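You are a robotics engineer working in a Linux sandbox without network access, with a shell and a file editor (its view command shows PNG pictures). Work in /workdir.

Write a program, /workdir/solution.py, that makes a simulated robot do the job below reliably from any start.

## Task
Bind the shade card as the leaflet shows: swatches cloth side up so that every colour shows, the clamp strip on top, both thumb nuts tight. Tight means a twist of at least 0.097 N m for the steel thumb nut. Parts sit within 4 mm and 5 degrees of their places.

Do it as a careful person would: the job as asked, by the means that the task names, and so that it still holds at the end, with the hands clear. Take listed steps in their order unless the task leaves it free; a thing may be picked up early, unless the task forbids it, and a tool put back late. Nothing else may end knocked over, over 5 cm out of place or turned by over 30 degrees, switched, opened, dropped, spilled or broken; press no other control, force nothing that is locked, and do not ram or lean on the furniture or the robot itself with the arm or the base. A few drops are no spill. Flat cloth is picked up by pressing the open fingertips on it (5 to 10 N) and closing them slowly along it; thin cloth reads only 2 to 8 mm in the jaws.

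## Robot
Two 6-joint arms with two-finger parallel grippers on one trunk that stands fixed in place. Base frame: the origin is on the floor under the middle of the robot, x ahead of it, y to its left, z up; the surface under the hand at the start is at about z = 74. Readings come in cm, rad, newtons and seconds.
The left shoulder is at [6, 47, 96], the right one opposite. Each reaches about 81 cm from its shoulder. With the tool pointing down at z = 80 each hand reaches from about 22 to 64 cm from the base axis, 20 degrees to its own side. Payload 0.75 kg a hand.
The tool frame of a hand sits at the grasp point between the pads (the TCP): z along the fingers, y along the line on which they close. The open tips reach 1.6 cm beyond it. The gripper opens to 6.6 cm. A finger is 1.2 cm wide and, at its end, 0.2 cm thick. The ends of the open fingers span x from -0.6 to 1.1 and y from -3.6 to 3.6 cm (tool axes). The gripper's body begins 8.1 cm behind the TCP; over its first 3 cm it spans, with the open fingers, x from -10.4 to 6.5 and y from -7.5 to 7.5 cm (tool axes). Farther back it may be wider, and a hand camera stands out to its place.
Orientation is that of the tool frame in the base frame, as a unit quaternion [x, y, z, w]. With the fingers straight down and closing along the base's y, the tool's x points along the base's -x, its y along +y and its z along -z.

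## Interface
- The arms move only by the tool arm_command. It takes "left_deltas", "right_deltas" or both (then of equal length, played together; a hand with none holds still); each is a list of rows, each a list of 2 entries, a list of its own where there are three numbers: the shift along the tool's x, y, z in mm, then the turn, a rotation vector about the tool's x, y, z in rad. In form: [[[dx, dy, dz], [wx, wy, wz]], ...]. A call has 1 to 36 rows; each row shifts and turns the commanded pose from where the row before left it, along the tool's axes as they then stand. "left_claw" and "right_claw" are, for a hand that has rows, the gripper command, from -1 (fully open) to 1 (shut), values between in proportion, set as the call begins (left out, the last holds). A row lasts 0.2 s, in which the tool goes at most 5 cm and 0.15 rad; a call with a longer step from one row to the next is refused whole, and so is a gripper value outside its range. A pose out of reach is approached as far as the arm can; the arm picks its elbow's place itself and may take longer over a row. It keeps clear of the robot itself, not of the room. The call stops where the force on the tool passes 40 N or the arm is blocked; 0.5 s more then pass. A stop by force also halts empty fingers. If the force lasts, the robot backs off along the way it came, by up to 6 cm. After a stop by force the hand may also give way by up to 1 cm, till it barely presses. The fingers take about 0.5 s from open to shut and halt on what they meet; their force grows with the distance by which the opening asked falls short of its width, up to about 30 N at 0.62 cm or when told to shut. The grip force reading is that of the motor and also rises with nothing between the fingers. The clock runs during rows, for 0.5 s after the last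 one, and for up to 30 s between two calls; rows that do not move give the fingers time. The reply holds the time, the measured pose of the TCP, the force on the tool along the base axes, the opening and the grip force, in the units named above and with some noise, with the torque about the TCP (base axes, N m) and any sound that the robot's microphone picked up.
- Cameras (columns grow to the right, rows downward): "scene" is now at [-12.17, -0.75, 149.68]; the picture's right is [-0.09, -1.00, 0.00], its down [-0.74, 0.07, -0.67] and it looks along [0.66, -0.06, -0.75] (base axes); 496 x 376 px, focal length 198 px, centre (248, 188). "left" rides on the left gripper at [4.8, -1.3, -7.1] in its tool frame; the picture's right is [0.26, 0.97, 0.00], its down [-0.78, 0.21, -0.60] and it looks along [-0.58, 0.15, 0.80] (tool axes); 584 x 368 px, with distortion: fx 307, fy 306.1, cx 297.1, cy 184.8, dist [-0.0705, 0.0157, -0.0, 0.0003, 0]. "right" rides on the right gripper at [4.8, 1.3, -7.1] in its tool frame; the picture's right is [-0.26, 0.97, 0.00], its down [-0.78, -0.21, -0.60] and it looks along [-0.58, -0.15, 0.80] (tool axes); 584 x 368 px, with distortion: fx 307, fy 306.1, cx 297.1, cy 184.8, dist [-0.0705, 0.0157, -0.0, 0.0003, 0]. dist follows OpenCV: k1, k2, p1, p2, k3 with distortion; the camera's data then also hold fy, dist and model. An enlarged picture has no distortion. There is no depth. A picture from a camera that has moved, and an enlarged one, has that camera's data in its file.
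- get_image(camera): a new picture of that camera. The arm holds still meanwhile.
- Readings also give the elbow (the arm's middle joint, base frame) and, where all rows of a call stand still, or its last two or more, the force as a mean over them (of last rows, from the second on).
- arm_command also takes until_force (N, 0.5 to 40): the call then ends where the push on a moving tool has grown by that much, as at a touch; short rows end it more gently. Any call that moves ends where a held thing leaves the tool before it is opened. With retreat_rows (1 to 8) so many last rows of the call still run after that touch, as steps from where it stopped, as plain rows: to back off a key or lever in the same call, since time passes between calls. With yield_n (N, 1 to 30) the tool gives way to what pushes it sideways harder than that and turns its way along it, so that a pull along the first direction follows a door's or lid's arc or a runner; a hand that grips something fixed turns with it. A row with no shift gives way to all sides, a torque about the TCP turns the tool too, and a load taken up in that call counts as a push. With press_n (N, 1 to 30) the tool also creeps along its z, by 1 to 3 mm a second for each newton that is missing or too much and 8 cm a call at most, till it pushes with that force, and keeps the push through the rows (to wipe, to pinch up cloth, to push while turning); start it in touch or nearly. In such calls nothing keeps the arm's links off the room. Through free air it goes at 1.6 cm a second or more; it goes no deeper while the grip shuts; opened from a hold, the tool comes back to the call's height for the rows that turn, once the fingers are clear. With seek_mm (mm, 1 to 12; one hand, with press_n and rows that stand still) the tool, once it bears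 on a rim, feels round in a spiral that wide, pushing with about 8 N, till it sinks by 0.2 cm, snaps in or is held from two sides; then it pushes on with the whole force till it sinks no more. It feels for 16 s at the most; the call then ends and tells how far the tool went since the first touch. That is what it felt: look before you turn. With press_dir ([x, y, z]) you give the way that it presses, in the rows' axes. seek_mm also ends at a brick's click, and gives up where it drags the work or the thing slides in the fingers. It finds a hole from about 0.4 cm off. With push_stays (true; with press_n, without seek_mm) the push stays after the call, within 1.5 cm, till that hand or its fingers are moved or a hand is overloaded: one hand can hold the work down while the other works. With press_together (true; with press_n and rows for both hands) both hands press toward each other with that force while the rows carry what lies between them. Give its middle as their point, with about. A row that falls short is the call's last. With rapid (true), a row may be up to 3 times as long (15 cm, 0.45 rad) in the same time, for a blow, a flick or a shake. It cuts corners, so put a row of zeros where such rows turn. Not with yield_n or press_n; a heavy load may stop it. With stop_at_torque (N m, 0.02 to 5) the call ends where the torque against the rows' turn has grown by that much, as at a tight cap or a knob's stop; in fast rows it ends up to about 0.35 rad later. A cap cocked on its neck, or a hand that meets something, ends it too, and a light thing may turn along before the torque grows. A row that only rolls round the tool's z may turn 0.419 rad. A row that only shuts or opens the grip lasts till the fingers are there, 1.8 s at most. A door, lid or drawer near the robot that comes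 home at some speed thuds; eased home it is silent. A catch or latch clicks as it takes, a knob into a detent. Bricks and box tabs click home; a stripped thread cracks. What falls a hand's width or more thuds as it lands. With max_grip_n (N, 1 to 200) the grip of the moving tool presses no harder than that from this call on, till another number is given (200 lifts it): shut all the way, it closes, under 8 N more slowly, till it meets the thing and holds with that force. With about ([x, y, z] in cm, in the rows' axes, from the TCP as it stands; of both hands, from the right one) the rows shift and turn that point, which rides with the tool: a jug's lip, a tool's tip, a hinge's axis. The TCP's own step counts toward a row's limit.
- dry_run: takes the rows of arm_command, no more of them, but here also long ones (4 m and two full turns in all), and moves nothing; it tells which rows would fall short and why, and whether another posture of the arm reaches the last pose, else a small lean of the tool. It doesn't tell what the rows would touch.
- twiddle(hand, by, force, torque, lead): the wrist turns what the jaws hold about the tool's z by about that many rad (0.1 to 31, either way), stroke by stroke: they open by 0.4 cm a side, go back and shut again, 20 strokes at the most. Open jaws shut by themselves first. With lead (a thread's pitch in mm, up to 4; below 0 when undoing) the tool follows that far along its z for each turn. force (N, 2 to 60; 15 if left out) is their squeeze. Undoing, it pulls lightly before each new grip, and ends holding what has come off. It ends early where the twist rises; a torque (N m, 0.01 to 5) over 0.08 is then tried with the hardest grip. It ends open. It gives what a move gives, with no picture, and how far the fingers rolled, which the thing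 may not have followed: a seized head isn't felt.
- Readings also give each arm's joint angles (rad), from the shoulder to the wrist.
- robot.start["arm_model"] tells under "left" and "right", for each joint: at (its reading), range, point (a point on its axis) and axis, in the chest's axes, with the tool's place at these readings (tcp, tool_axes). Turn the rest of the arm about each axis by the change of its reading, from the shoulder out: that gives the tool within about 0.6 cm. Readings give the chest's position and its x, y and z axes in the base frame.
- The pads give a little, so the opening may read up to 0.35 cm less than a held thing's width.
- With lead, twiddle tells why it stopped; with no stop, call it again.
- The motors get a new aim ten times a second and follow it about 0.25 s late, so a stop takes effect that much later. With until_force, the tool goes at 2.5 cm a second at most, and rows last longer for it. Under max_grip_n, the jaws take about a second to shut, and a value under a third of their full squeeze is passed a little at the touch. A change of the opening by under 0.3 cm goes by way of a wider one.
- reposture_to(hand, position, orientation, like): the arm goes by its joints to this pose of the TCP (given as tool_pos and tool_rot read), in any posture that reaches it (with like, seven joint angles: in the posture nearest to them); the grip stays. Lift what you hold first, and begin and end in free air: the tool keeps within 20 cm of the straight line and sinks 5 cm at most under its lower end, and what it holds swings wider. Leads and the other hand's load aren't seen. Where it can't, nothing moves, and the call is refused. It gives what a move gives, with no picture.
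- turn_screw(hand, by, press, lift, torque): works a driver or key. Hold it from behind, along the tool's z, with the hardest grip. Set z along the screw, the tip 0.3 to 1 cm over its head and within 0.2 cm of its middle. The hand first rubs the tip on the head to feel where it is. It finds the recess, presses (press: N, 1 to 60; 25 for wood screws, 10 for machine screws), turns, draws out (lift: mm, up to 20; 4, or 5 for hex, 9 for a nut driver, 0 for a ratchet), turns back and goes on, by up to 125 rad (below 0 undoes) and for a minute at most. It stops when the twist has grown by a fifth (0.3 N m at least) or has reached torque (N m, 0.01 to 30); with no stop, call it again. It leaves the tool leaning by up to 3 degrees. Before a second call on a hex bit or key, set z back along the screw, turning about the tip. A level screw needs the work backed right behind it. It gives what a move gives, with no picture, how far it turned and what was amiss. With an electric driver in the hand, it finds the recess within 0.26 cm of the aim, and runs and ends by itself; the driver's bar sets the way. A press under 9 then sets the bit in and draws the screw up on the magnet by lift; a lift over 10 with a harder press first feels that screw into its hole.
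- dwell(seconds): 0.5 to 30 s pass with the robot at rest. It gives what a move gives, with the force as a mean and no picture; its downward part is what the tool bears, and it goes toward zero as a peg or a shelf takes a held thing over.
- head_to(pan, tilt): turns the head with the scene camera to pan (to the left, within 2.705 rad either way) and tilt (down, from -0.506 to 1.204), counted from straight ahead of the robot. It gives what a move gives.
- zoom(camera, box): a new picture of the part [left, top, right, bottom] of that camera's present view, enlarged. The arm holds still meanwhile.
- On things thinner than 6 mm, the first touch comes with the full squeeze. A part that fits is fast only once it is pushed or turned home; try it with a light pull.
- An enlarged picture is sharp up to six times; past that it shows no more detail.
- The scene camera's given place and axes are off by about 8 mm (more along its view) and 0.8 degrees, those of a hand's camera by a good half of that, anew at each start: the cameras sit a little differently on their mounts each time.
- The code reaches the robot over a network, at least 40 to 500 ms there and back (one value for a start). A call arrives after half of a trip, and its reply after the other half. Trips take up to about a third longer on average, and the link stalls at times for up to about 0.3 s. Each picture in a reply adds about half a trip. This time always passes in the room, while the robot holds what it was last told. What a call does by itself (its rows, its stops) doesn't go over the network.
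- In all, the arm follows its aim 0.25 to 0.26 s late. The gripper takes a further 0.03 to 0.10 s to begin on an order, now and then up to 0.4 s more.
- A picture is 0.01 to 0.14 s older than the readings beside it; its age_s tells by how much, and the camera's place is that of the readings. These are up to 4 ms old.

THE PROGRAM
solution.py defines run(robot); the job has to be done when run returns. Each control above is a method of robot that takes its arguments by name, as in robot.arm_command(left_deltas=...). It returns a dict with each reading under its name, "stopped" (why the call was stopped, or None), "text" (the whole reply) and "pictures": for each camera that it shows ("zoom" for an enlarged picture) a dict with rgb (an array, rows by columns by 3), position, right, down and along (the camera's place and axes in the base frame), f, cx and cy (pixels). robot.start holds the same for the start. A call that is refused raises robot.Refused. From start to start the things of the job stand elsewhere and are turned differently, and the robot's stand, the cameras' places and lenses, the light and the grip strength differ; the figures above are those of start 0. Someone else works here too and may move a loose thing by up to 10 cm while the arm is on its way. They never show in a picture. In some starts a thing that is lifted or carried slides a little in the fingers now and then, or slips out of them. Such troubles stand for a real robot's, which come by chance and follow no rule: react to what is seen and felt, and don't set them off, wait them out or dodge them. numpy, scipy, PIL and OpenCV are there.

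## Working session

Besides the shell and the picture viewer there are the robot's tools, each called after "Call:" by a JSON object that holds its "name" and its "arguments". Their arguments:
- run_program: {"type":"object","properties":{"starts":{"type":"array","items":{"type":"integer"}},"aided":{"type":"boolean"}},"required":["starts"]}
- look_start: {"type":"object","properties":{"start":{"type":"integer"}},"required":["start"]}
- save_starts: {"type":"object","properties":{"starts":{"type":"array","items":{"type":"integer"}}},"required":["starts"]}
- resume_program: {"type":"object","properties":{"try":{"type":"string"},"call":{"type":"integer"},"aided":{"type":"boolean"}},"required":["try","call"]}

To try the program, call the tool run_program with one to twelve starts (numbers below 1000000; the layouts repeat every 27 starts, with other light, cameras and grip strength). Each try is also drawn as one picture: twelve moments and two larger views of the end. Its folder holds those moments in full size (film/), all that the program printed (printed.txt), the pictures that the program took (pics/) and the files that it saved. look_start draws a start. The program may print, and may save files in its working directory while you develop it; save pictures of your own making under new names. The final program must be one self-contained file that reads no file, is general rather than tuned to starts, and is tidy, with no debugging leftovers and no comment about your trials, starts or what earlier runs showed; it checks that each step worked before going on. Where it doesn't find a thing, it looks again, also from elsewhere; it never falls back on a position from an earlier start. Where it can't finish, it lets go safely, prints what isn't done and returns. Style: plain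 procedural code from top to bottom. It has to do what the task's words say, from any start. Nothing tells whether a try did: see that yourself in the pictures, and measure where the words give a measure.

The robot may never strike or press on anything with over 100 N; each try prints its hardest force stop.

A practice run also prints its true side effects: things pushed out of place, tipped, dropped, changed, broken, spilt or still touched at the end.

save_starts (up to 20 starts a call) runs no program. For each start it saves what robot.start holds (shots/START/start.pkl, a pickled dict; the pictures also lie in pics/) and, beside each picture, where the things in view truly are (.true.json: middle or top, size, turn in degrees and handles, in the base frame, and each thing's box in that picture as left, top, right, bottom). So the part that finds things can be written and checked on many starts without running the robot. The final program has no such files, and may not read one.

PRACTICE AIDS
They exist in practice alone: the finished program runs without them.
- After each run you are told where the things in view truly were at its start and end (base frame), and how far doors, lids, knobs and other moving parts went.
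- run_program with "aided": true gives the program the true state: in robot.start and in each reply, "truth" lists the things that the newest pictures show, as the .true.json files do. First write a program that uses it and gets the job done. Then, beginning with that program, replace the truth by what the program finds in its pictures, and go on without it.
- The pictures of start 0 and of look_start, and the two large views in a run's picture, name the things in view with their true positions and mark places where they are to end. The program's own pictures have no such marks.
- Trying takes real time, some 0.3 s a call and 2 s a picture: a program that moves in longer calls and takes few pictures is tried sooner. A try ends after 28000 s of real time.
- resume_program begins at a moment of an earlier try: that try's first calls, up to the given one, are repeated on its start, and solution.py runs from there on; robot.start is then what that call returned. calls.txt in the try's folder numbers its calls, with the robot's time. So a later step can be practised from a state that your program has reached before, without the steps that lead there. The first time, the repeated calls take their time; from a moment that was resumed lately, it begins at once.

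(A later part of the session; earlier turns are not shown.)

```bash
cd /workdir && ls && wc -l src/* && cat src/p1_base.py
```

```text
armerr.pkl
armerr.py
armfit.py
cols.py
ctl.py
dl.py
e1.py
e2.py
e3.py
e4.py
e5.py
fing.pkl
fing.py
fric.py
fric2.py
m.png
mont.py
off.py
pics
runs
shots
solution.py
src
start0
t1.py
tl.py
v0.py
x_lib.py
  129 src/p1_base.py
  158 src/p2_arm.py
  319 src/p3_vision.py
  606 total
"""Bind a shade card: five swatches, the clamp strip and two thumb nuts go onto the posts of the base.

Lengths are in cm and angles in rad. A pose is a 4 x 4 matrix in the robot's base frame.
The frame of a card or of the base lies on its top face, midway between its two holes or posts,
with x toward the head end and z up. The frame of a nut lies in its middle, with z along its bore.
"""
import cv2
import numpy as np
from scipy.spatial.transform import Rotation

inv = np.linalg.inv
norm = np.linalg.norm
DEG = np.pi / 180

# ---------------------------------------------------------------- the parts

ORDER = ("blue", "red", "green", "yellow", "grey", "strip")
LENGTH = {"blue": 19.0, "red": 16.2, "green": 13.4, "yellow": 10.6, "grey": 7.8, "strip": 2.8, "base": 22.6}
THICK = {"blue": 0.3, "red": 0.3, "green": 0.3, "yellow": 0.3, "grey": 0.3, "strip": 0.5, "base": 1.2}
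CARD_HALF, CARD_HEAD = 2.9, 1.4
BASE_HALF, BASE_HEAD = 4.5, 3.0
HOLE_Y, HOLE_R = 1.9, 0.3
POST_HEIGHT, POST_R = 3.1, 0.25
NUT_R, NUT_HEIGHT, NUT_BORE = 0.75, 1.4, 0.26
TABLE_Z = 74.0
BOARD_Z = TABLE_Z + 1.2
REST_Z = BOARD_Z + 1.2
BOARD_HALF = (16.0, 44.0)

# Hues as (log red/green, log blue/green) in a white-balanced picture: middle and spread.
HUE = {"blue": ((-0.10, 0.42), (0.10, 0.20)), "red": ((0.78, 0.12), (0.28, 0.15)),
       "green": ((-0.22, -0.42), (0.12, 0.15)), "yellow": ((0.25, -1.05), (0.15, 0.35)),
       "grey": ((0.0, 0.03), (0.08, 0.09)), "strip": ((0.58, -0.52), (0.19, 0.26)),
       "base": ((0.02, 0.01), (0.10, 0.11)), "board": ((-0.27, -0.19), (0.14, 0.10)),
       "mat": ((-0.28, 0.29), (0.14, 0.13)), "wood": ((0.25, -0.38), (0.15, 0.22))}

# ---------------------------------------------------------------- the robot

HANDS = ("left", "right")
SIDE = {"left": -1, "right": 1}
UPPER_ARM, FOREARM, HAND = np.array([5.955, 0, 30.0]), 30.0, 19.97
JOINT_LOW = np.array([-3.0, -1.75, 0.40, -2.2, 0.22, -3.02])
JOINT_HIGH = np.array([3.0, 1.20, 3.0, 2.2, 2.15, 3.02])
OPEN = 6.6
TIP = 1.6
LEAN = 28 * DEG  # with the tool leaning this far, the hand camera looks nearly straight down

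S = {}  # all that is known in this run: readings, calibration, where the things are


def give_up(reason):
    raise RuntimeError(reason)


# ---------------------------------------------------------------- geometry

def rot_z(a):
    c, s = np.cos(a), np.sin(a)
    return np.array([[c, -s, 0], [s, c, 0], [0, 0, 1.0]])


def rot_y(a):
    c, s = np.cos(a), np.sin(a)
    return np.array([[c, 0, s], [0, 1.0, 0], [-s, 0, c]])


def pose(rotation, position):
    T = np.eye(4)
    T[:3, :3], T[:3, 3] = rotation, position
    return T


def shift(x=0.0, y=0.0, z=0.0):
    return pose(np.eye(3), (x, y, z))


def level(x, y, z, heading):
    return pose(rot_z(heading), (x, y, z))


def heading_of(T):
    return np.arctan2(T[1, 0], T[0, 0])


def tilt_of(T):
    return np.arccos(np.clip(T[2, 2], -1, 1))


def wrap(angle):
    return (angle + np.pi) % (2 * np.pi) - np.pi


def from_vector(v):
    """Pose from a shift and a rotation vector."""
    return pose(cv2.Rodrigues(np.array(v[3:], float))[0], v[:3])


def to_vector(T):
    return np.concatenate([T[:3, 3], Rotation.from_matrix(T[:3, :3]).as_rotvec()])


def apply(T, points):
    return np.asarray(points, float) @ T[:3, :3].T + T[:3, 3]


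def between(A, B, part):
    return A @ from_vector(to_vector(inv(A) @ B) * part)


def leaning(lean):
    """Tool pose at the origin: fingers down and leaning toward +x, closing along y, camera on the +x side."""
    return pose(rot_y(np.pi - lean) @ rot_z(np.pi), (0, 0, 0))


def box_of(name):
    """Outline of a card or of the base in its own frame: x from, x to, y from, y to."""
    half, head = (BASE_HALF, BASE_HEAD) if name == "base" else (CARD_HALF, CARD_HEAD)
    return head - LENGTH[name], head, -half, half


def corners(box, z=0.0):
    x0, x1, y0, y1 = box
    return np.array([(x0, y0, z), (x1, y0, z), (x1, y1, z), (x0, y1, z)])


def grown(box, by):
    return box[0] - by, box[1] + by, box[2] - by, box[3] + by
```

```bash
cd /workdir && cat src/p2_arm.py
```

```text
# ---------------------------------------------------------------- arm model

def forward(hand, q):
    s = SIDE[hand]
    R = rot_z(s * q[0]) @ rot_y(q[1])
    p = S["shoulder"][hand] + R @ UPPER_ARM
    R = R @ rot_y(q[2])
    p = p + R[:, 2] * FOREARM
    R = R @ rot_z(s * q[3]) @ rot_y(q[4]) @ rot_z(s * q[5])
    return pose(R, p + R[:, 2] * HAND)


def inverse(hand, T):
    """Joint angles, elbow up; a pose out of reach gives a stretched elbow."""
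    s = SIDE[hand]
    wrist = T[:3, 3] - HAND * T[:3, 2] - S["shoulder"][hand]
    upper, kink = norm(UPPER_ARM), np.arctan2(UPPER_ARM[0], UPPER_ARM[2])
    swing = np.arctan2(wrist[1], wrist[0])
    bend = np.arccos(np.clip((wrist @ wrist - upper ** 2 - FOREARM ** 2) / (2 * upper * FOREARM), -1, 1))
    pitch = (np.arctan2(norm(wrist[:2]), wrist[2])
             - np.arctan2(FOREARM * np.sin(bend), upper + FOREARM * np.cos(bend)))
    M = (rot_z(swing) @ rot_y(pitch + bend)).T @ T[:3, :3]
    return np.array([s * swing, pitch - kink, bend + kink, s * np.arctan2(M[1, 2], M[0, 2]),
                     np.arccos(np.clip(M[2, 2], -1, 1)), s * np.arctan2(M[2, 1], -M[2, 0])])


def motor_angles(hand, T):
    """What the motors read when the tool truly is at T."""
    return inverse(hand, T) - S["error"][hand][:6]


def true_pose(hand, q):
    return forward(hand, q + S["error"][hand][:6])


def joint_room(hand, T):
    """How far the nearest joint is from its limit at T; below zero the pose is out of reach."""
    q = motor_angles(hand, T)
    return min((q - JOINT_LOW).min(), (JOINT_HIGH - q).min())


def read_angles(hand):
    reading = S["reading"]
    rotation = Rotation.from_quat(reading[hand + "_tool_rot"]).as_matrix()
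    return inverse(hand, pose(rotation, reading[hand + "_tool_pos"]))


def tool(hand):
    return true_pose(hand, read_angles(hand))


def opening(hand):
    return S["reading"][hand + "_grip_width"]


def lead(q, way):
    """How far a command has to lead the joints against their sag and, going that way, their friction."""
    elbow, pitch = 30.6 * np.sin(q[1] + 0.196), q[1] + q[2]
    s, c = np.sin(pitch), np.cos(pitch)
    sag = np.array([0, -0.57 * elbow - 14.4 * s,
                    -6.6 * s - 3.75 * (s * np.cos(q[4]) + c * np.cos(q[3]) * np.sin(q[4])),
                    8.0 * s * np.sin(q[3]) * np.sin(q[4]),
                    -4.1 * (c * np.sin(q[4]) + s * np.cos(q[3]) * np.cos(q[4])), 0])
    friction = np.array([2.4, 6.8 + 0.51 * abs(sag[1]), 6.4, 2.4, 3.6, 2.5])
    return (sag + way * friction) / 1000


# ---------------------------------------------------------------- moving

def call(control, **arguments):
    reply = getattr(S["robot"], control)(**arguments)
    if "time" in reply:
        S["reading"] = reply
    return reply


def send(hand, commands, width=None, **options):
    """Play commanded tool poses, one a row. Returns why the arm stopped, or None."""
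    rows, last = [], S["command"][hand]
    for T in commands:
        step = to_vector(inv(last) @ T)
        count = int(max(norm(step[:3]) / 4.9, norm(step[3:]) / 0.149)) + 1
        rows += [between(last, T, (i + 1) / count) for i in range(count)]
        last = T
    if width is not None:
        options[hand + "_claw"] = float(np.clip(1 - 2 * width / OPEN, -1, 1))
    for first in range(0, len(rows), 36):
        deltas = []
        for T in rows[first:first + 36]:
            step = to_vector(inv(S["command"][hand]) @ T)
            deltas.append([(10 * step[:3]).tolist(), step[3:].tolist()])
            S["command"][hand] = T
        stopped = call("arm_command", **{hand + "_deltas": deltas}, **options)["stopped"]
        if stopped:
            S["command"][hand] = forward(hand, read_angles(hand))
            S["adrift"].add(hand)
            return stopped
    return None


def follow(hand, path, rest=2, **options):
    """Take the tool through true poses, leading each joint by its sag and friction."""
    commands, last, way = [], read_angles(hand), np.zeros(6)
    for T in path:
        q = motor_angles(hand, T)
        moving = abs(q - last) > 0.0008
        way, last = np.where(moving, np.sign(q - last), way), np.where(moving, q, last)
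        commands.append(forward(hand, q + lead(q, way) + S["trim"][hand]))
    commands += commands[-1:] * rest + [forward(hand, q + lead(q, 0) + S["trim"][hand])]
    return send(hand, commands, **options)


def straight(A, B, step):
    v = to_vector(inv(A) @ B)
    count = int(max(norm(v[:3]) / step, norm(v[3:]) / min(0.12, 0.1 * step))) + 1
    return [between(A, B, (i + 1) / count) for i in range(count)]


def glide(hand, *poses, step=1.5, **options):
    """Go in straight lines through the poses, by at most step cm a row."""
    path = [tool(hand)]
    for T in poses:
        path += straight(path[-1], T, step)
    return follow(hand, path[1:], **options)


def settle(hand, T, within=0.06, tries=5):
    """Bring the tool to T in free air, learning how much the commands are off."""
    for _ in range(tries):
        miss = tool(hand)[:3, 3] - T[:3, 3]
        if norm(miss * (1, 1, 0.6)) < within and norm(to_vector(inv(T) @ tool(hand))[3:]) < 0.012:
            return
        if glide(hand, T, step=0.8):
            return
        S["trim"][hand] += 0.5 * np.clip(motor_angles(hand, T) - read_angles(hand), -0.015, 0.015)


def grip(hand, width, force=200):
    """Set the fingers' opening; 0 shuts them with the given force. Returns the opening that they reach."""
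    send(hand, [S["command"][hand]] * (5 if width == 0 else 3), width=width, max_grip_n=force)
    return opening(hand)


def reposture(hand, T):
    """Go to T by the joints, after which the commanded pose is known exactly."""
    q = motor_angles(hand, T)
    command = forward(hand, q)
    call("reposture_to", hand=hand, position=command[:3, 3].tolist(),
         orientation=Rotation.from_matrix(command[:3, :3]).as_quat().tolist(), like=np.insert(q, 2, 0).tolist())
    S["command"][hand], S["trim"][hand] = command, np.zeros(6)
    S["adrift"].discard(hand)


def parked(hand):
    """A pose beside the work, out of the scene camera's way."""
    return level(30, -42 * SIDE[hand], TABLE_Z + 21, -SIDE[hand] * 20 * DEG) @ leaning(0)
```

```bash
cd /workdir && cat src/p3_vision.py
```

```text
# ---------------------------------------------------------------- cameras

def stated_mount(hand):
    s = SIDE[hand]
    axes = [[-s * 0.2563, -0.7756, -0.5768], [0.9666, -s * 0.2056, -s * 0.153], [0, -0.5967, 0.8025]]
    return pose(Rotation.from_matrix(axes).as_matrix(), (4.8, s * 1.277, -7.14))


def camera_pose(camera, stated, error):
    """True pose of a camera, from its stated pose (scene) or its arm's motor angles (hands)."""
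    if camera == "scene":
        return stated @ from_vector(error[:6])
    skew = shift(z=TIP) @ from_vector([0, 0, 0, *error[6:]]) @ shift(z=-TIP)
    return forward(camera, stated + error[:6]) @ skew @ S["mount"][camera]


def prepare(picture, camera):
    picture = dict(picture, camera=camera)
    axes = np.array([picture["right"], picture["down"], picture["along"]]).T
    picture["stated"] = pose(Rotation.from_matrix(axes).as_matrix(), picture["position"])
    picture["soft"] = cv2.GaussianBlur(picture["rgb"].astype(np.float32), (0, 0), 0.8)
    if camera != "scene":
        picture["stated"] = inverse(camera, picture["stated"] @ inv(stated_mount(camera)))
        picture["opening"] = opening(camera)
    return place_camera(picture)


def place_camera(picture):
    """Give a picture its true camera pose, and mark what the fingers hide in it."""
    camera = picture["camera"]
    picture["pose"] = camera_pose(camera, picture["stated"], S["error"][camera])
    picture["free"] = np.ones(picture["rgb"].shape[:2], np.float32)
    if camera != "scene":
        picture["tool"] = true_pose(camera, picture["stated"])
        for side in (-1, 1):
            finger = np.array([(0.81, 0, TIP), (0.81, 0.2, TIP), (-0.18, 0, TIP), (-3.7, 1, -8), (-3.7, 6, -8),
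                               (1.95, 2.7, -4), (1.95, 0.5, -4)])
            hide(picture, apply(picture["tool"], (finger + (0, picture["opening"] / 2, 0)) * (1, side, 1)))
    picture["free"][:3] = picture["free"][-3:] = picture["free"][:, :3] = picture["free"][:, -3:] = 0
    return picture


def hide(picture, points):
    outline = cv2.convexHull(np.clip(pixels(picture, points), -5000, 5000).round().astype(np.int32))
    cv2.fillConvexPoly(picture["free"], outline, 0)
    cv2.polylines(picture["free"], [outline], True, 0, 7)


def project(picture, points):
    """Pixels of points that are given in the camera's frame."""
    ray = points[..., :2] / np.maximum(points[..., 2:], 0.5)
    if picture.get("dist") is not None:
        r2 = np.minimum((ray ** 2).sum(-1, keepdims=True), 2)
        ray = ray * (1 + picture["dist"][0] * r2 + picture["dist"][1] * r2 ** 2)
    return ray * (picture["f"], picture.get("fy", picture["f"])) + (picture["cx"] - 0.5, picture["cy"] - 0.5)


def pixels(picture, points):
    return project(picture, apply(inv(picture["pose"]), points))


def sample(image, at):
    at = np.asarray(at, np.float32)
    if at.ndim == 2:
        return sample(image, at[None])[0]
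    return cv2.remap(image, at[..., 0], at[..., 1], cv2.INTER_LINEAR)


def photo(camera, points=None):
    """A new picture; with points, one enlarged so far that it just shows them."""
    if points is None:
        return prepare(call("get_image", camera=camera)["pictures"][camera], camera)
    whole = S["whole"][camera]
    if camera != "scene":
        whole["stated"] = read_angles(camera)
    whole["pose"] = camera_pose(camera, whole["stated"], S["error"][camera])
    at, size = pixels(whole, points), np.array(whole["rgb"].shape[1::-1])
    span = size * np.clip((np.ptp(at, axis=0) / size).max(), 1 / 6, 1)
    first = np.clip((at.min(0) + at.max(0) - span) / 2, 0, size - span)
    box = [int(round(v)) for v in (*first, *(first + span))]
    return prepare(call("zoom", camera=camera, box=box)["pictures"]["zoom"], camera)


# ---------------------------------------------------------------- finding things roughly, by colour

def top_view(pictures, frame, box, scale):
    """The pictures laid onto the plane z = 0 of a frame: columns run along its x, rows along its y."""
    x, y = np.meshgrid(np.arange(box[0], box[1], 1 / scale), np.arange(box[2], box[3], 1 / scale))
    points = apply(frame, np.dstack([x, y, 0 * x]))
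    rgb, seen = np.zeros(x.shape + (3,), np.float32), np.zeros(x.shape, bool)
    for picture in pictures:
        at = pixels(picture, points)
        new = (sample(picture["free"], at) > 0.99) & ~seen
        rgb[new] = (sample(picture["soft"], at)[new] + 8) * S["balance"][picture["camera"]] * picture.get("gain", 1)
        seen |= new
    log = np.log(np.maximum(rgb, 8))
    return {"frame": frame, "x": x, "y": y, "scale": scale, "rgb": rgb, "seen": seen,
            "hue": log[..., ::2] - log[..., 1:2]}


def likeness(view, name):
    middle, spread = HUE[name]
    distance = (((view["hue"] - middle) / spread) ** 2).sum(-1)
    return (view["seen"] / (1 + distance ** 2)).astype(np.float32)


def whiteness(view):
    pale = view["rgb"].min(-1) * (abs(view["hue"]).max(-1) < 0.2)
    white = max(np.percentile(pale, 99.3), 140)
    return np.clip((pale / white - 0.7) / 0.15, 0, 1).astype(np.float32)


def best_match(view, layers, headings):
    """Best place for a pattern. A layer is a map with its boxes (box, weight); later boxes cover earlier ones."""
    outline = np.vstack([corners(box) for _, boxes in layers for box, _ in boxes])
    middle = (outline.min(0) + outline.max(0)) / 2
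    size = int(norm(outline - middle, axis=1).max() * view["scale"]) + 1
    v, u = np.mgrid[-size:size + 1, -size:size + 1] / view["scale"]
    best = (-np.inf, None)
    for heading in headings:
        c, s = np.cos(heading), np.sin(heading)
        x, y, score = c * u + s * v + middle[0], c * v - s * u + middle[1], 0
        for image, boxes in layers:
            kernel, taken = np.zeros(u.shape, np.float32), np.zeros(u.shape, bool)
            for (x0, x1, y0, y1), weight in boxes[::-1]:
                inside = (x >= x0) & (x < x1) & (y >= y0) & (y < y1) & ~taken
                kernel[inside] = weight / max(inside.sum(), 1)
                taken |= inside
            score = score + cv2.filter2D(image, -1, kernel, borderType=cv2.BORDER_CONSTANT)
        at = np.unravel_index(score.argmax(), score.shape)
        if score[at] > best[0]:
            best = (score[at], view["frame"] @ level(view["x"][at], view["y"][at], 0, heading) @ shift(*-middle))
    return best


def pattern(view, name):
    """Layers that score about 1 on the named thing."""
    box = box_of(name)
    if name == "strip":
        return [(likeness(view, name), [(grown(box, 0.8), -0.7), (box, 1.0)])]
    if name == "base":
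        ground = np.maximum.reduce([likeness(view, kind) for kind in ("board", "mat", "wood")])
        return [(likeness(view, name), [(box, 0.6), (grown(box_of("blue"), 0.3), 0.0 if S["stack"] else 0.2)]),
                (ground, [(grown(box, 1.2), 0.4), (box, -0.4)])]
    white = whiteness(view)
    header, cloth = box_of("strip"), (box[0], -CARD_HEAD, box[2], box[3])
    return [(white, [(grown(header, 0.8), -0.3), (header, 0.5)]),
            (likeness(view, name) * (1 - white), [(grown(cloth, 0.8), -0.3), (cloth, 0.5)])]


# ---------------------------------------------------------------- finding things exactly, by their edges

def line_edge(a, b, outward, count, trim=0.08):
    """Rows of point, direction along the edge and direction out of the surface."""
    a, b = np.array(a, float), np.array(b, float)
    points = a + np.linspace(trim, 1 - trim, count)[:, None] * (b - a)
    return np.hstack([points, np.tile([*(b - a) / norm(b - a), *outward], (count, 1))])


def round_edge(middle, radius, outward, count):
    angle = np.arange(count) * 2 * np.pi / count
    spoke = np.column_stack([np.cos(angle), np.sin(angle), 0 * angle])
    return np.hstack([middle + radius * spoke, np.cross((0, 0, 1), spoke), outward * spoke])


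def edges_of(name):
    tail, head, _, half = grown(box_of(name), -0.06 if name == "base" else 0)
    edges = [line_edge((head, -half, 0), (head, half, 0), (1, 0, 0), 20)]
    if name == "base":
        edges.append(line_edge((tail, -half, 0), (tail, half, 0), (-1, 0, 0), 12))
    else:
        edges.append(line_edge((-head, -half, 0), (-head, half, 0), (-1, 0, 0), 14))
    for side in (-1, 1):
        edges.append(line_edge((head, side * half, 0), (-head, side * half, 0), (0, side, 0), int(5 * head)))
        if name != "strip":
            edges.append(line_edge((-head, side * half, 0), (tail + 1.5, side * half, 0), (0, side, 0),
                                   int(1.5 * LENGTH[name]), 0.03))
        if name != "base":
            edges.append(round_edge((0, side * HOLE_Y, 0), HOLE_R, -1, 12))
    if name not in ("base", "strip"):
        edges.append(line_edge((tail, -0.5, 0), (tail, half, 0), (-1, 0, 0), 8))
    return np.vstack(edges)


def finger_edges(width):
    edges = []
    for s in (-1, 1):
        y = width / 2
        edges += [line_edge((0.808, s * y, TIP), (-0.179, s * y, TIP), (0, 0, 1), 12, 0.2),
                  line_edge((-0.179, s * y, TIP), (-2.191, s * (y + 0.555), -4), (-1, 0, 0), 25, 0.04),
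                  line_edge((0.808, s * (y + 0.2), TIP), (1.526, s * (y + 1.795), -2), (1, s, 0), 25, 0.06)]
    return np.vstack(edges)


def edge_pixels(picture, T, edges):
    """Where edges show, with T their pose in the camera's frame, and their outward normals in the picture."""
    at = project(picture, apply(T, edges[:, :3]))
    along = project(picture, apply(T, edges[:, :3] + 0.01 * edges[:, 3:6])) - at
    out = project(picture, apply(T, edges[:, :3] + 0.01 * edges[:, 6:])) - at
    normal = along[:, ::-1] * (-1, 1) / (norm(along, axis=1, keepdims=True) + 1e-12)
    return at, normal * np.sign((normal * out).sum(1, keepdims=True))


def find_steps(picture, at, normal, reach):
    """Along each normal, the offset in pixels of the first step in colour from the inside, and whether there is one."""
    offsets = np.arange(-reach - 1.5, reach + 1.51, 0.5)
    grid = at[:, None] + offsets[None, :, None] * normal[:, None]
    colour = sum(sample(picture["soft"], grid + k * (normal[:, ::-1] * (-1, 1))[:, None]) for k in (-1, 0, 1)) / 3
    change = np.tanh(norm(colour - colour[:, :3].mean(1, keepdims=True), axis=2) / 50)
    first = (change[:, 2:] - change[:, :-2]).argmax(1)[:, None]
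    slope = norm(colour[:, 2:] - colour[:, :-2], axis=2)
    index = np.arange(slope.shape[1])
    peak = (slope * ((index >= first - 1) & (index <= first + 4))).argmax(1).clip(1, len(index) - 2)
    before, top, after = (slope[np.arange(len(at)), peak + k] for k in (-1, 0, 1))
    offset = offsets[peak + 1] + 0.25 * np.clip((after - before) / np.maximum(2 * top - before - after, 1e-6), -2, 2)
    return offset, (top > 3) & (sample(picture["free"], at + offset[:, None] * normal) > 0.99)


def fit_edges(picture, edges, T, spread, reaches, expected=None):
    """Refine a pose T in the camera's frame; spread tells how far it may lie from the expected one.

    Returns the pose, the share of the visible edge points that agree with it, and its information matrix.
    """
    expected = T if expected is None else expected
    prior = np.diag(1 / np.square(spread))
    nudges = [from_vector(v) for v in 1e-4 * np.eye(6)]
    for reach in reaches:
        at, normal = edge_pixels(picture, T, edges)
        offset, found = find_steps(picture, at, normal, reach)
        target, visible = at + offset[:, None] * normal, sample(picture["free"], at) > 0.99
        for i in range(5):
            at = project(picture, apply(T, edges[:, :3]))
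            miss = ((target - at) * normal).sum(1)
            J = np.column_stack([((project(picture, apply(T @ nudge, edges[:, :3])) - at) * normal).sum(1) / 1e-4
                                 for nudge in nudges])
            weight = found * visible / (1 + (miss / max(0.4, 0.6 * reach / (1 + i))) ** 2)
            information = J.T @ (weight[:, None] * J)
            pull = J.T @ (weight * miss) - prior @ to_vector(inv(expected) @ T)
            T = T @ from_vector(np.linalg.solve(information + prior, pull))
    return T, (found & visible & (abs(miss) < 1)).sum() / max(visible.sum(), 20), information


def refine(picture, edges, T, spread, slack):
    """The pose of a thing whose edges lie within about slack cm of where T puts them."""
    seen = inv(picture["pose"]) @ T
    reach = max(3, int(slack * picture["f"] / norm(seen[:3, 3])))
    reaches = [reach] + [r for r in (16, 10, 6, 4, 3, 2) if r <= reach]
    seen, agreement, information = fit_edges(picture, edges, seen, spread, reaches)
    return picture["pose"] @ seen, agreement, information


def locate(picture, name, near, radius, turn, spread):
    """Find a card or the base within radius and turn of a pose. Returns as refine does."""
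    scale = 4 if picture["camera"] == "scene" else 6
    view = top_view([picture], near, grown(box_of(name), radius + 1), scale)
    steps = int(turn / (3 * DEG))
    score, T = best_match(view, pattern(view, name), np.arange(-steps, steps + 1) * 3 * DEG)
    T, agreement, information = refine(picture, edges_of(name), T, spread, 0.5)
    return T, agreement * (score > 0.2), information


# ---------------------------------------------------------------- calibration

def fit_mount(picture):
    """Where the hand camera truly sits, from the outline of the fingers. Returns the agreement and the mount."""
    edges, stated = finger_edges(picture["opening"]), inv(stated_mount(picture["camera"]))
    bright = np.log(np.minimum(cv2.GaussianBlur(picture["soft"].max(2), (0, 0), 1.3), 100) + 10)
    moves = np.mgrid[-1:1.01:0.1, -1:1.01:0.1, -1.2:1.21:0.3].reshape(3, -1).T
    at = project(picture, apply(stated, edges[:, :3]) + moves[:, None])
    normal = edge_pixels(picture, stated, edges)[1]
    contrast = (sample(bright, at + 4 * normal) - sample(bright, at - 4 * normal)).clip(-0.6, 0.6).sum(1)
    bare = dict(picture, free=np.ones_like(picture["free"]))
    T, agreement, _ = fit_edges(bare, edges, shift(*moves[contrast.argmax()]) @ stated,
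                                [0.5] * 3 + [0.008] * 3, (6, 4, 3, 2), stated)
    return agreement, inv(T)


def note_sighting(picture, landmark, height, T, information):
    """Keep a view of a level thing, whose top lies at that height, for the calibration."""
    spread = inv(information + np.diag([1, 1, 1, 30, 30, 30])) * 0.5 + np.diag([0.03 ** 2] * 3 + [0.002 ** 2] * 3)
    S["landmarks"].setdefault(landmark, np.array([T[0, 3], T[1, 3], heading_of(T)]))
    S["sightings"].append((picture["camera"], picture["stated"], landmark, height,
                           inv(T) @ picture["pose"], np.linalg.cholesky(inv(spread)).T))


def adjust():
    """Fit the joints' offsets, the cameras' errors and the landmarks to all sightings."""
    spread = {"scene": [0.5, 0.5, 0.9] + [0.01] * 6}
    spread["left"] = spread["right"] = [0.025, 0.025, 0.035, 0.05, 0.04, 0.08, 0.004, 0.004, 0.001]
    values = {**S["error"], **S["landmarks"]}
    ends = np.cumsum([len(v) for v in values.values()])
    index = {key: np.arange(end - len(v), end) for (key, v), end in zip(values.items(), ends)}
    x = np.concatenate(list(values.values()))
    prior = np.zeros(len(x))
    for camera in spread:
        prior[index[camera]] = 1 / np.square(spread[camera])
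    for tolerance in (1000, 100, 20, 6, 6):
        A, b = np.diag(prior + 1e-6), -prior * x
        for camera, stated, landmark, height, seen_from, weight in S["sightings"]:
            used = np.concatenate([index[camera], index[landmark]])
            misses = [weight @ to_vector(seen_from @ inv(camera_pose(camera, stated, v[:9]))
                                         @ level(v[9], v[10], height, v[11]))
                      for v in x[used] + 1e-5 * np.eye(13, 12, -1)]
            J = (np.array(misses[1:]) - misses[0]).T / 1e-5
            trust = 1 / (1 + (norm(misses[0]) / tolerance) ** 2)
            A[np.ix_(used, used)] += trust * J.T @ J
            b[used] -= trust * J.T @ misses[0]
        x = x + np.linalg.solve(A, b)
    for key in values:
        values[key][:] = x[index[key]]


def balance_on(picture, T):
    """Set a camera's white balance by the white header of a swatch at T."""
    white = np.median(sample(picture["soft"], pixels(picture, apply(T, corners((-0.6, 0.6, -1, 1))))), axis=0) + 8
    if white.max() < 255:
        S["balance"][picture["camera"]] = white[1] / white * (1.01, 1, 0.965)
```

```bash
cd /workdir && cat off.py t1.py dl.py mont.py tl.py x_lib.py e5.py; ls runs | head -50; ls runs/009_*/ runs/009_*/pics | head -70
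```

```text
import glob,sys
for f in sorted(glob.glob('/workdir/src/p[0-9]*.py')): exec(compile(open(f).read(),f,'exec'))
from dl import loadpic,loadrun,pics
from mont import mont
import pickle,time
np.set_printoptions(precision=2,suppress=True,linewidth=170)
def reset():
    S.clear();S.update(shoulder={'left':np.array([6,47,96.]),'right':np.array([6,-47,96.])},error={c:np.zeros(9) for c in('left','right','scene')},mount={h:stated_mount(h) for h in HANDS},balance={c:np.ones(3) for c in('left','right','scene')},stack=[],landmarks={},sightings=[])
def prep(p):
    S['reading']=p['r'];return prepare(p,p['cam'])
def draw(p,T,E,im=None,col=(255,0,255),z=1):
    if im is None: im=cv2.resize(p['rgb'],None,fx=z,fy=z,interpolation=cv2.INTER_CUBIC)
    for u in (pixels(p,apply(T,E[:,:3]))+.5)*z-.5:
        if abs(u).max()<5000: cv2.circle(im,(int(round(u[0])),int(round(u[1]))),1,col,-1)
    return im
from off import *
SW={'blue':(55,-22),'red':(55,17.5),'green':(53,37.5),'yellow':(52,-11.5),'grey':(51,27.5),'strip':(59,-33)}
for s in(2,10,21,23):
    reset();P=loadrun(f'runs/006_start{s}');t0=time.time()
    tiles=[prep(p) for p in P[1:3]]
    view=top_view(tiles,shift(z=76.7),(18,76,-52,56),2.5);W={}
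    for n in ORDER+('base',):
        sc,T=best_match(view,pattern(view,n),np.arange(48)*7.5*DEG)
        p=max(tiles,key=lambda p:sample(p['free'],pixels(p,apply(T,edges_of(n)[:,:3]))).sum())
        T,a,inf=refine(p,edges_of(n),T,[1,1,1,.03,.03,.2],0.6);W[n]=T
        v=top_view([p],T,(-4,-2,-1,1) if n!='strip' else(-1,1,-1,1),4)
        if s==2:print(n,round(sc,2),T[:3,3],round(heading_of(T)/DEG,1),round(a,2),np.median(v['hue'],(0,1)))
        if n not in('base','strip'):note_sighting(p,n,76.7,T,inf)
    for nm,b in(('board',(42,44,10,40)),('mat',(22,24,-10,10)),('wood',(24,30,-30,-25)),('woodL',(24,30,30,45)),('hdr',None)):
        v=top_view(tiles,shift(z=75),b,4) if b else top_view(tiles,W['red'],(-.6,.6,-1,1),4);print(nm,np.median(v['hue'],(0,1)),int(np.median(v['rgb'][...,1])),end=' ')
    print('t',time.time()-t0)
    for h,o in(('left',7),('right',28)):
        for k,i in enumerate((8,7,4,0)):
            p=prep(P[o+i]);a,M=fit_mount(p)
            if k==0:S['mount'][h]=M
            place_camera(p);o2=f'{h} mount {a:.2f} {to_vector(inv(S["mount"][h])@M)*[1,1,1,57,57,57]}'
            for n in (('red','grey','green') if h=='left' else('blue','yellow')):
                l=S['landmarks'][n];T=level(l[0],l[1],76.7,l[2])
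                vis=sample(p['free'],pixels(p,apply(T,edges_of(n)[:,:3]))).mean()
                if vis<0.6:continue
                T,a,inf=locate(p,n,T,3,12*DEG,[1,1,1,.1,.1,.2]);o2+=f' {n} {a:.2f}'
                if k==0:o2+=str(np.median(top_view([p],T,(-4,-2,-1,1),4)['hue'],(0,1)))
                if a>0.65:note_sighting(p,n,76.7,T,inf)
            adjust();print(o2)
    print({k:v.round(2).tolist() for k,v in S['landmarks'].items()});print(S['error']['left']/DEG,S['error']['right']/DEG,S['error']['scene'][:3],'t',time.time()-t0)
import glob,json,pickle,numpy as np
from PIL import Image
def loadpic(f):
    d=json.load(open(f[:-4]+'.json'))
    d={k:(np.array(v) if isinstance(v,list) else v) for k,v in d.items()}
    d['rgb']=np.array(Image.open(f).convert('RGB'));d['file']=f
    return d
def pics(run): return [f for f in sorted(glob.glob(run+'/pics/*.png'),key=lambda f:int(f.split('/')[-1].split('_')[0])) if not f.split('/')[-1].startswith('000')]
def loadrun(run):
    log=pickle.load(open(run+'/log.pkl','rb'));fs=pics(run);out=[];r=None
    for e in log:
        if 'time' in e[2]: r=e[2]
        if e[0] in('zoom','get_image'):
            p=loadpic(fs[len(out)]);p['r']=r;p['cam']=e[1]['camera'];p['truth']=e[2].get('truth');p['cmd']=e[3];out.append(p)
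    return out
import sys
from PIL import Image, ImageDraw
def mont(files,out,cols=2,scale=1.0):
    ims=[Image.open(f).convert('RGB') if isinstance(f,str) else Image.fromarray(f) for f in files]
    ims=[i.resize((int(i.width*scale),int(i.height*scale)),Image.LANCZOS) for i in ims]
    w=max(i.width for i in ims);h=max(i.height for i in ims)
    rows=(len(ims)+cols-1)//cols
    M=Image.new('RGB',(w*cols,h*rows))
    d=ImageDraw.Draw(M)
    for k,i in enumerate(ims):
        M.paste(i,((k%cols)*w,(k//cols)*h))
        if isinstance(files[k],str): d.text(((k%cols)*w+2,(k//cols)*h+2),'/'.join(files[k].split('/')[-3:]).replace('pics/',''),fill=(255,255,0))
    M.save(out)
if __name__=='__main__':
    mont(sys.argv[4:],sys.argv[1],int(sys.argv[2]),float(sys.argv[3]))
import json,pickle,glob
for s in range(27):
    th={}
    for c in ['scene','left','right']:
        d=json.load(open(f'shots/{s}/pics/000_{c}.true.json'))
        for t in d['things']:
            k=(t['name'],tuple(t['centre']))
            if k not in th:
                th[k]=t
    d=pickle.load(open(f'shots/{s}/start.pkl','rb'))
    o=f'{s}: '
    for k,t in th.items():
        if t['name'] in ('shade card base','steel thumb nut','swatch board'):
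            o+=f"{t['name'].split()[-1]} {t['centre']} {t['yaw']:.0f} t{t['tilt']} | "
    print(o, d['left_tool_pos'], d['right_tool_pos'])
import time, pickle
import numpy as np, cv2
from scipy.spatial.transform import Rotation as Rot
np.set_printoptions(precision=2,suppress=True,linewidth=170)
SH={'left':np.array([6,47,96.]),'right':np.array([6,-47,96.])}
SG={'left':-1,'right':1}
def rz(a): c,s=np.cos(a),np.sin(a); return np.array([[c,-s,0],[s,c,0],[0,0,1.]])
def ry(a): c,s=np.cos(a),np.sin(a); return np.array([[c,0,s],[0,1,0],[-s,0,c]])
def rx(a): c,s=np.cos(a),np.sin(a); return np.array([[1,0,0],[0,c,-s],[0,s,c]])
def pose(R,p): T=np.eye(4);T[:3,:3]=R;T[:3,3]=p;return T
inv=np.linalg.inv
rad=np.radians
def fk(h,q):
    s=SG[h];R=rz(s*q[0])@ry(q[1]);p=SH[h]+R@[5.955,0,30];R=R@ry(q[2]);p=p+R@[0,0,30]
    R=R@rz(s*q[3])@ry(q[4])@rz(s*q[5]);return pose(R,p+R@[0,0,19.97])
def ik(h,T):
    s=SG[h];w=T[:3,3]-19.97*T[:3,2]-SH[h]
    a=np.arctan2(w[1],w[0]);r=np.hypot(w[0],w[1]);d=np.linalg.norm(w);U=np.hypot(5.955,30);o=np.arctan2(5.955,30)
    if d>U+30-0.01: return None
    b=np.arccos((d*d-U*U-900)/(60*U));q2=np.arctan2(r,w[2])-np.arctan2(30*np.sin(b),U+30*np.cos(b))-o;q3=b+o
    M=(rz(a)@ry(q2+q3)).T@T[:3,:3]
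    return np.array([s*a,q2,q3,s*np.arctan2(M[1,2],M[0,2]),np.arccos(M[2,2]),s*np.arctan2(M[2,1],-M[2,0])])
def aim(p,head,tilt=0,flip=True):
    R=rz(rad(head))@ry(np.pi-rad(tilt))
    return pose(R@rz(np.pi) if flip else R,p)
S={}
_LOG=open('log.txt','w')
def print(*a):
    _LOG.write(' '.join(str(x) for x in a)+'\n');_LOG.flush()
def call(name,**k):
    r=getattr(S['robot'],name)(**k)
    if 'time' in r: S['r']=r
    if r.get('stopped'): print('STOP',r['stopped'])
    S['log'].append((name,k,{a:(b if a!='pictures' else {c:{e:f for e,f in d.items() if e!='rgb'} for c,d in b.items()}) for a,b in r.items()},dict(S['cmd'])))
    return r
def begin(robot):
    S.update(robot=robot,r=robot.start,log=[],cmd={})
    if 'time' not in robot.start: call('dwell',seconds=0.5)
    for h in SH: S['cmd'][h]=meas(h)
def end(): pickle.dump(S['log'],open('log.pkl','wb'))
def meas(h): r=S['r'];return pose(Rot.from_quat(r[h+'_tool_rot']).as_matrix(),r[h+'_tool_pos'])
def joints(h): return np.delete(S['r'][h+'_joint angles'],2)
def rows(h,Ts):
    out=[];A=S['cmd'][h]
    for B in Ts:
        D=inv(A)@B;out.append([(D[:3,3]*10).tolist(),Rot.from_matrix(D[:3,:3]).as_rotvec().tolist()]);A=B
    return out
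def play(h,Ts,claw=None,**k):
    for i in range(0,len(Ts),36):
        c=Ts[i:i+36];a={h+'_deltas':rows(h,c)}
        if claw is not None: a[h+'_claw']=claw
        S['cmd'][h]=c[-1]
        r=call('arm_command',**a,**k)
        if r['stopped']: S['cmd'][h]=meas(h);break
    return r
def seg(A,B,step=3,turn=0.14):
    w=Rot.from_matrix(A[:3,:3].T@B[:3,:3]).as_rotvec();d=B[:3,3]-A[:3,3]
    n=int(max(1,np.ceil(np.linalg.norm(d)/step),np.ceil(np.linalg.norm(w)/turn)))
    return [pose(A[:3,:3]@Rot.from_rotvec(w*i/n).as_matrix(),A[:3,3]+d*i/n) for i in range(1,n+1)]
def line(h,B,step=3,hold=0,**k): return play(h,seg(S['cmd'][h],B,step)+[B]*hold,**k)
def jmove(h,B,hold=0,**k):
    q0=ik(h,S['cmd'][h]);q1=ik(h,B)
    for n in range(1,200):
        Ts=[fk(h,q0+(q1-q0)*i/n) for i in range(1,n+1)]
        R=np.array(rows(h,Ts))
        if np.linalg.norm(R[:,0],axis=1).max()<42 and np.linalg.norm(R[:,1],axis=1).max()<0.148: break
    return play(h,Ts+[B]*hold,**k)
def snap(c,box=None):
    if box is None: return call('get_image',camera=c)['pictures'][c]
    return call('zoom',camera=c,box=[int(b) for b in box])['pictures']['zoom']
def rep(h,tag=''):
    D=meas(h);C=S['cmd'][h];r=S['r']
    print(len(S['log']),tag,'t',r['time'],'pos',D[:3,3],'err',D[:3,3]-C[:3,3],np.degrees(Rot.from_matrix(D[:3,:3]@C[:3,:3].T).as_rotvec()),'F',r[h+'_force'],'w',r[h+'_grip_width'],r[h+'_gripper_force'])
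def run(robot):
    begin(robot)
    t=time.time()
    try: main()
    finally: end(); print('real',time.time()-t)
def sync(h,T):
    call('reposture_to',hand=h,position=T[:3,3].tolist(),orientation=Rot.from_matrix(T[:3,:3]).as_quat().tolist(),like=np.insert(ik(h,T),2,0).tolist())
    S['cmd'][h]=T
def main():
    rng=np.random.default_rng(int(S['r']['left_tool_pos'][0]*100))
    for h in SH: sync(h,aim([27,-SG[h]*42,96],SG[h]*20,0,False))
    for h in SH:
        s=SG[h]
        for k in range(16):
            while True:
                a=rng.uniform(15,65);r=rng.uniform(28,68)
                T=aim([6+r*np.cos(rad(a)),-s*(47-r*np.sin(rad(a))),87],s*(a-rng.uniform(15,60)),rng.choice([0,28,40]),k>=8)
                q=ik(h,T)
                if q is not None and q[2]>0.6 and abs(q[5])<2.9 and q[4]>0.35 and T[0,3]<58: break
            jmove(h,T,hold=2)
            d=rng.choice([-1,1],6)*0.035
            play(h,[fk(h,q+d/2)]+[fk(h,q+d)]*3);play(h,[fk(h,q)]+[fk(h,q-d)]*3);play(h,[fk(h,q)]+[fk(h,q+d)]*3)
        jmove(h,aim([27,-s*42,96],s*20,0,False))
    h='right'
    for T in(aim([35.3,1.5,84],0,28),aim([31,1.5,82],0,30,False)):
        jmove(h,aim([30,-5,95],0,10,T[0,0]>0));line(h,T,hold=2);p=snap(h);snap(h,[170,80,430,245])
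        line(h,aim([30,-5,95],0,10,T[0,0]>0))
    call('head_to',pan=2.5,tilt=0)
003_start0
004_start0
005_start17
005_start44
006_start10
006_start2
006_start21
006_start23
007_start15
008_start14
009_start17
009_start71
009_start98
runs/009_start17/:
calls.txt
film
film.png
log.pkl
log.txt
pics
printed.txt
solution.py

runs/009_start17/pics:
000_left.json
000_left.png
000_right.json
000_right.png
000_scene.json
000_scene.png
164_right.json
164_right.png
165_zoom.json
165_zoom.png
169_right.json
169_right.png
170_zoom.json
170_zoom.png

runs/009_start71/:
calls.txt
film
film.png
log.pkl
log.txt
pics
printed.txt
solution.py

runs/009_start71/pics:
000_left.json
000_left.png
000_right.json
000_right.png
000_scene.json
000_scene.png
165_right.json
165_right.png
166_zoom.json
166_zoom.png
170_right.json
170_right.png
171_zoom.json
171_zoom.png

runs/009_start98/:
calls.txt
film
film.png
log.pkl
log.txt
pics
printed.txt
solution.py

runs/009_start98/pics:
000_left.json
000_left.png
000_right.json
000_right.png
000_scene.json
000_scene.png
164_right.json
```

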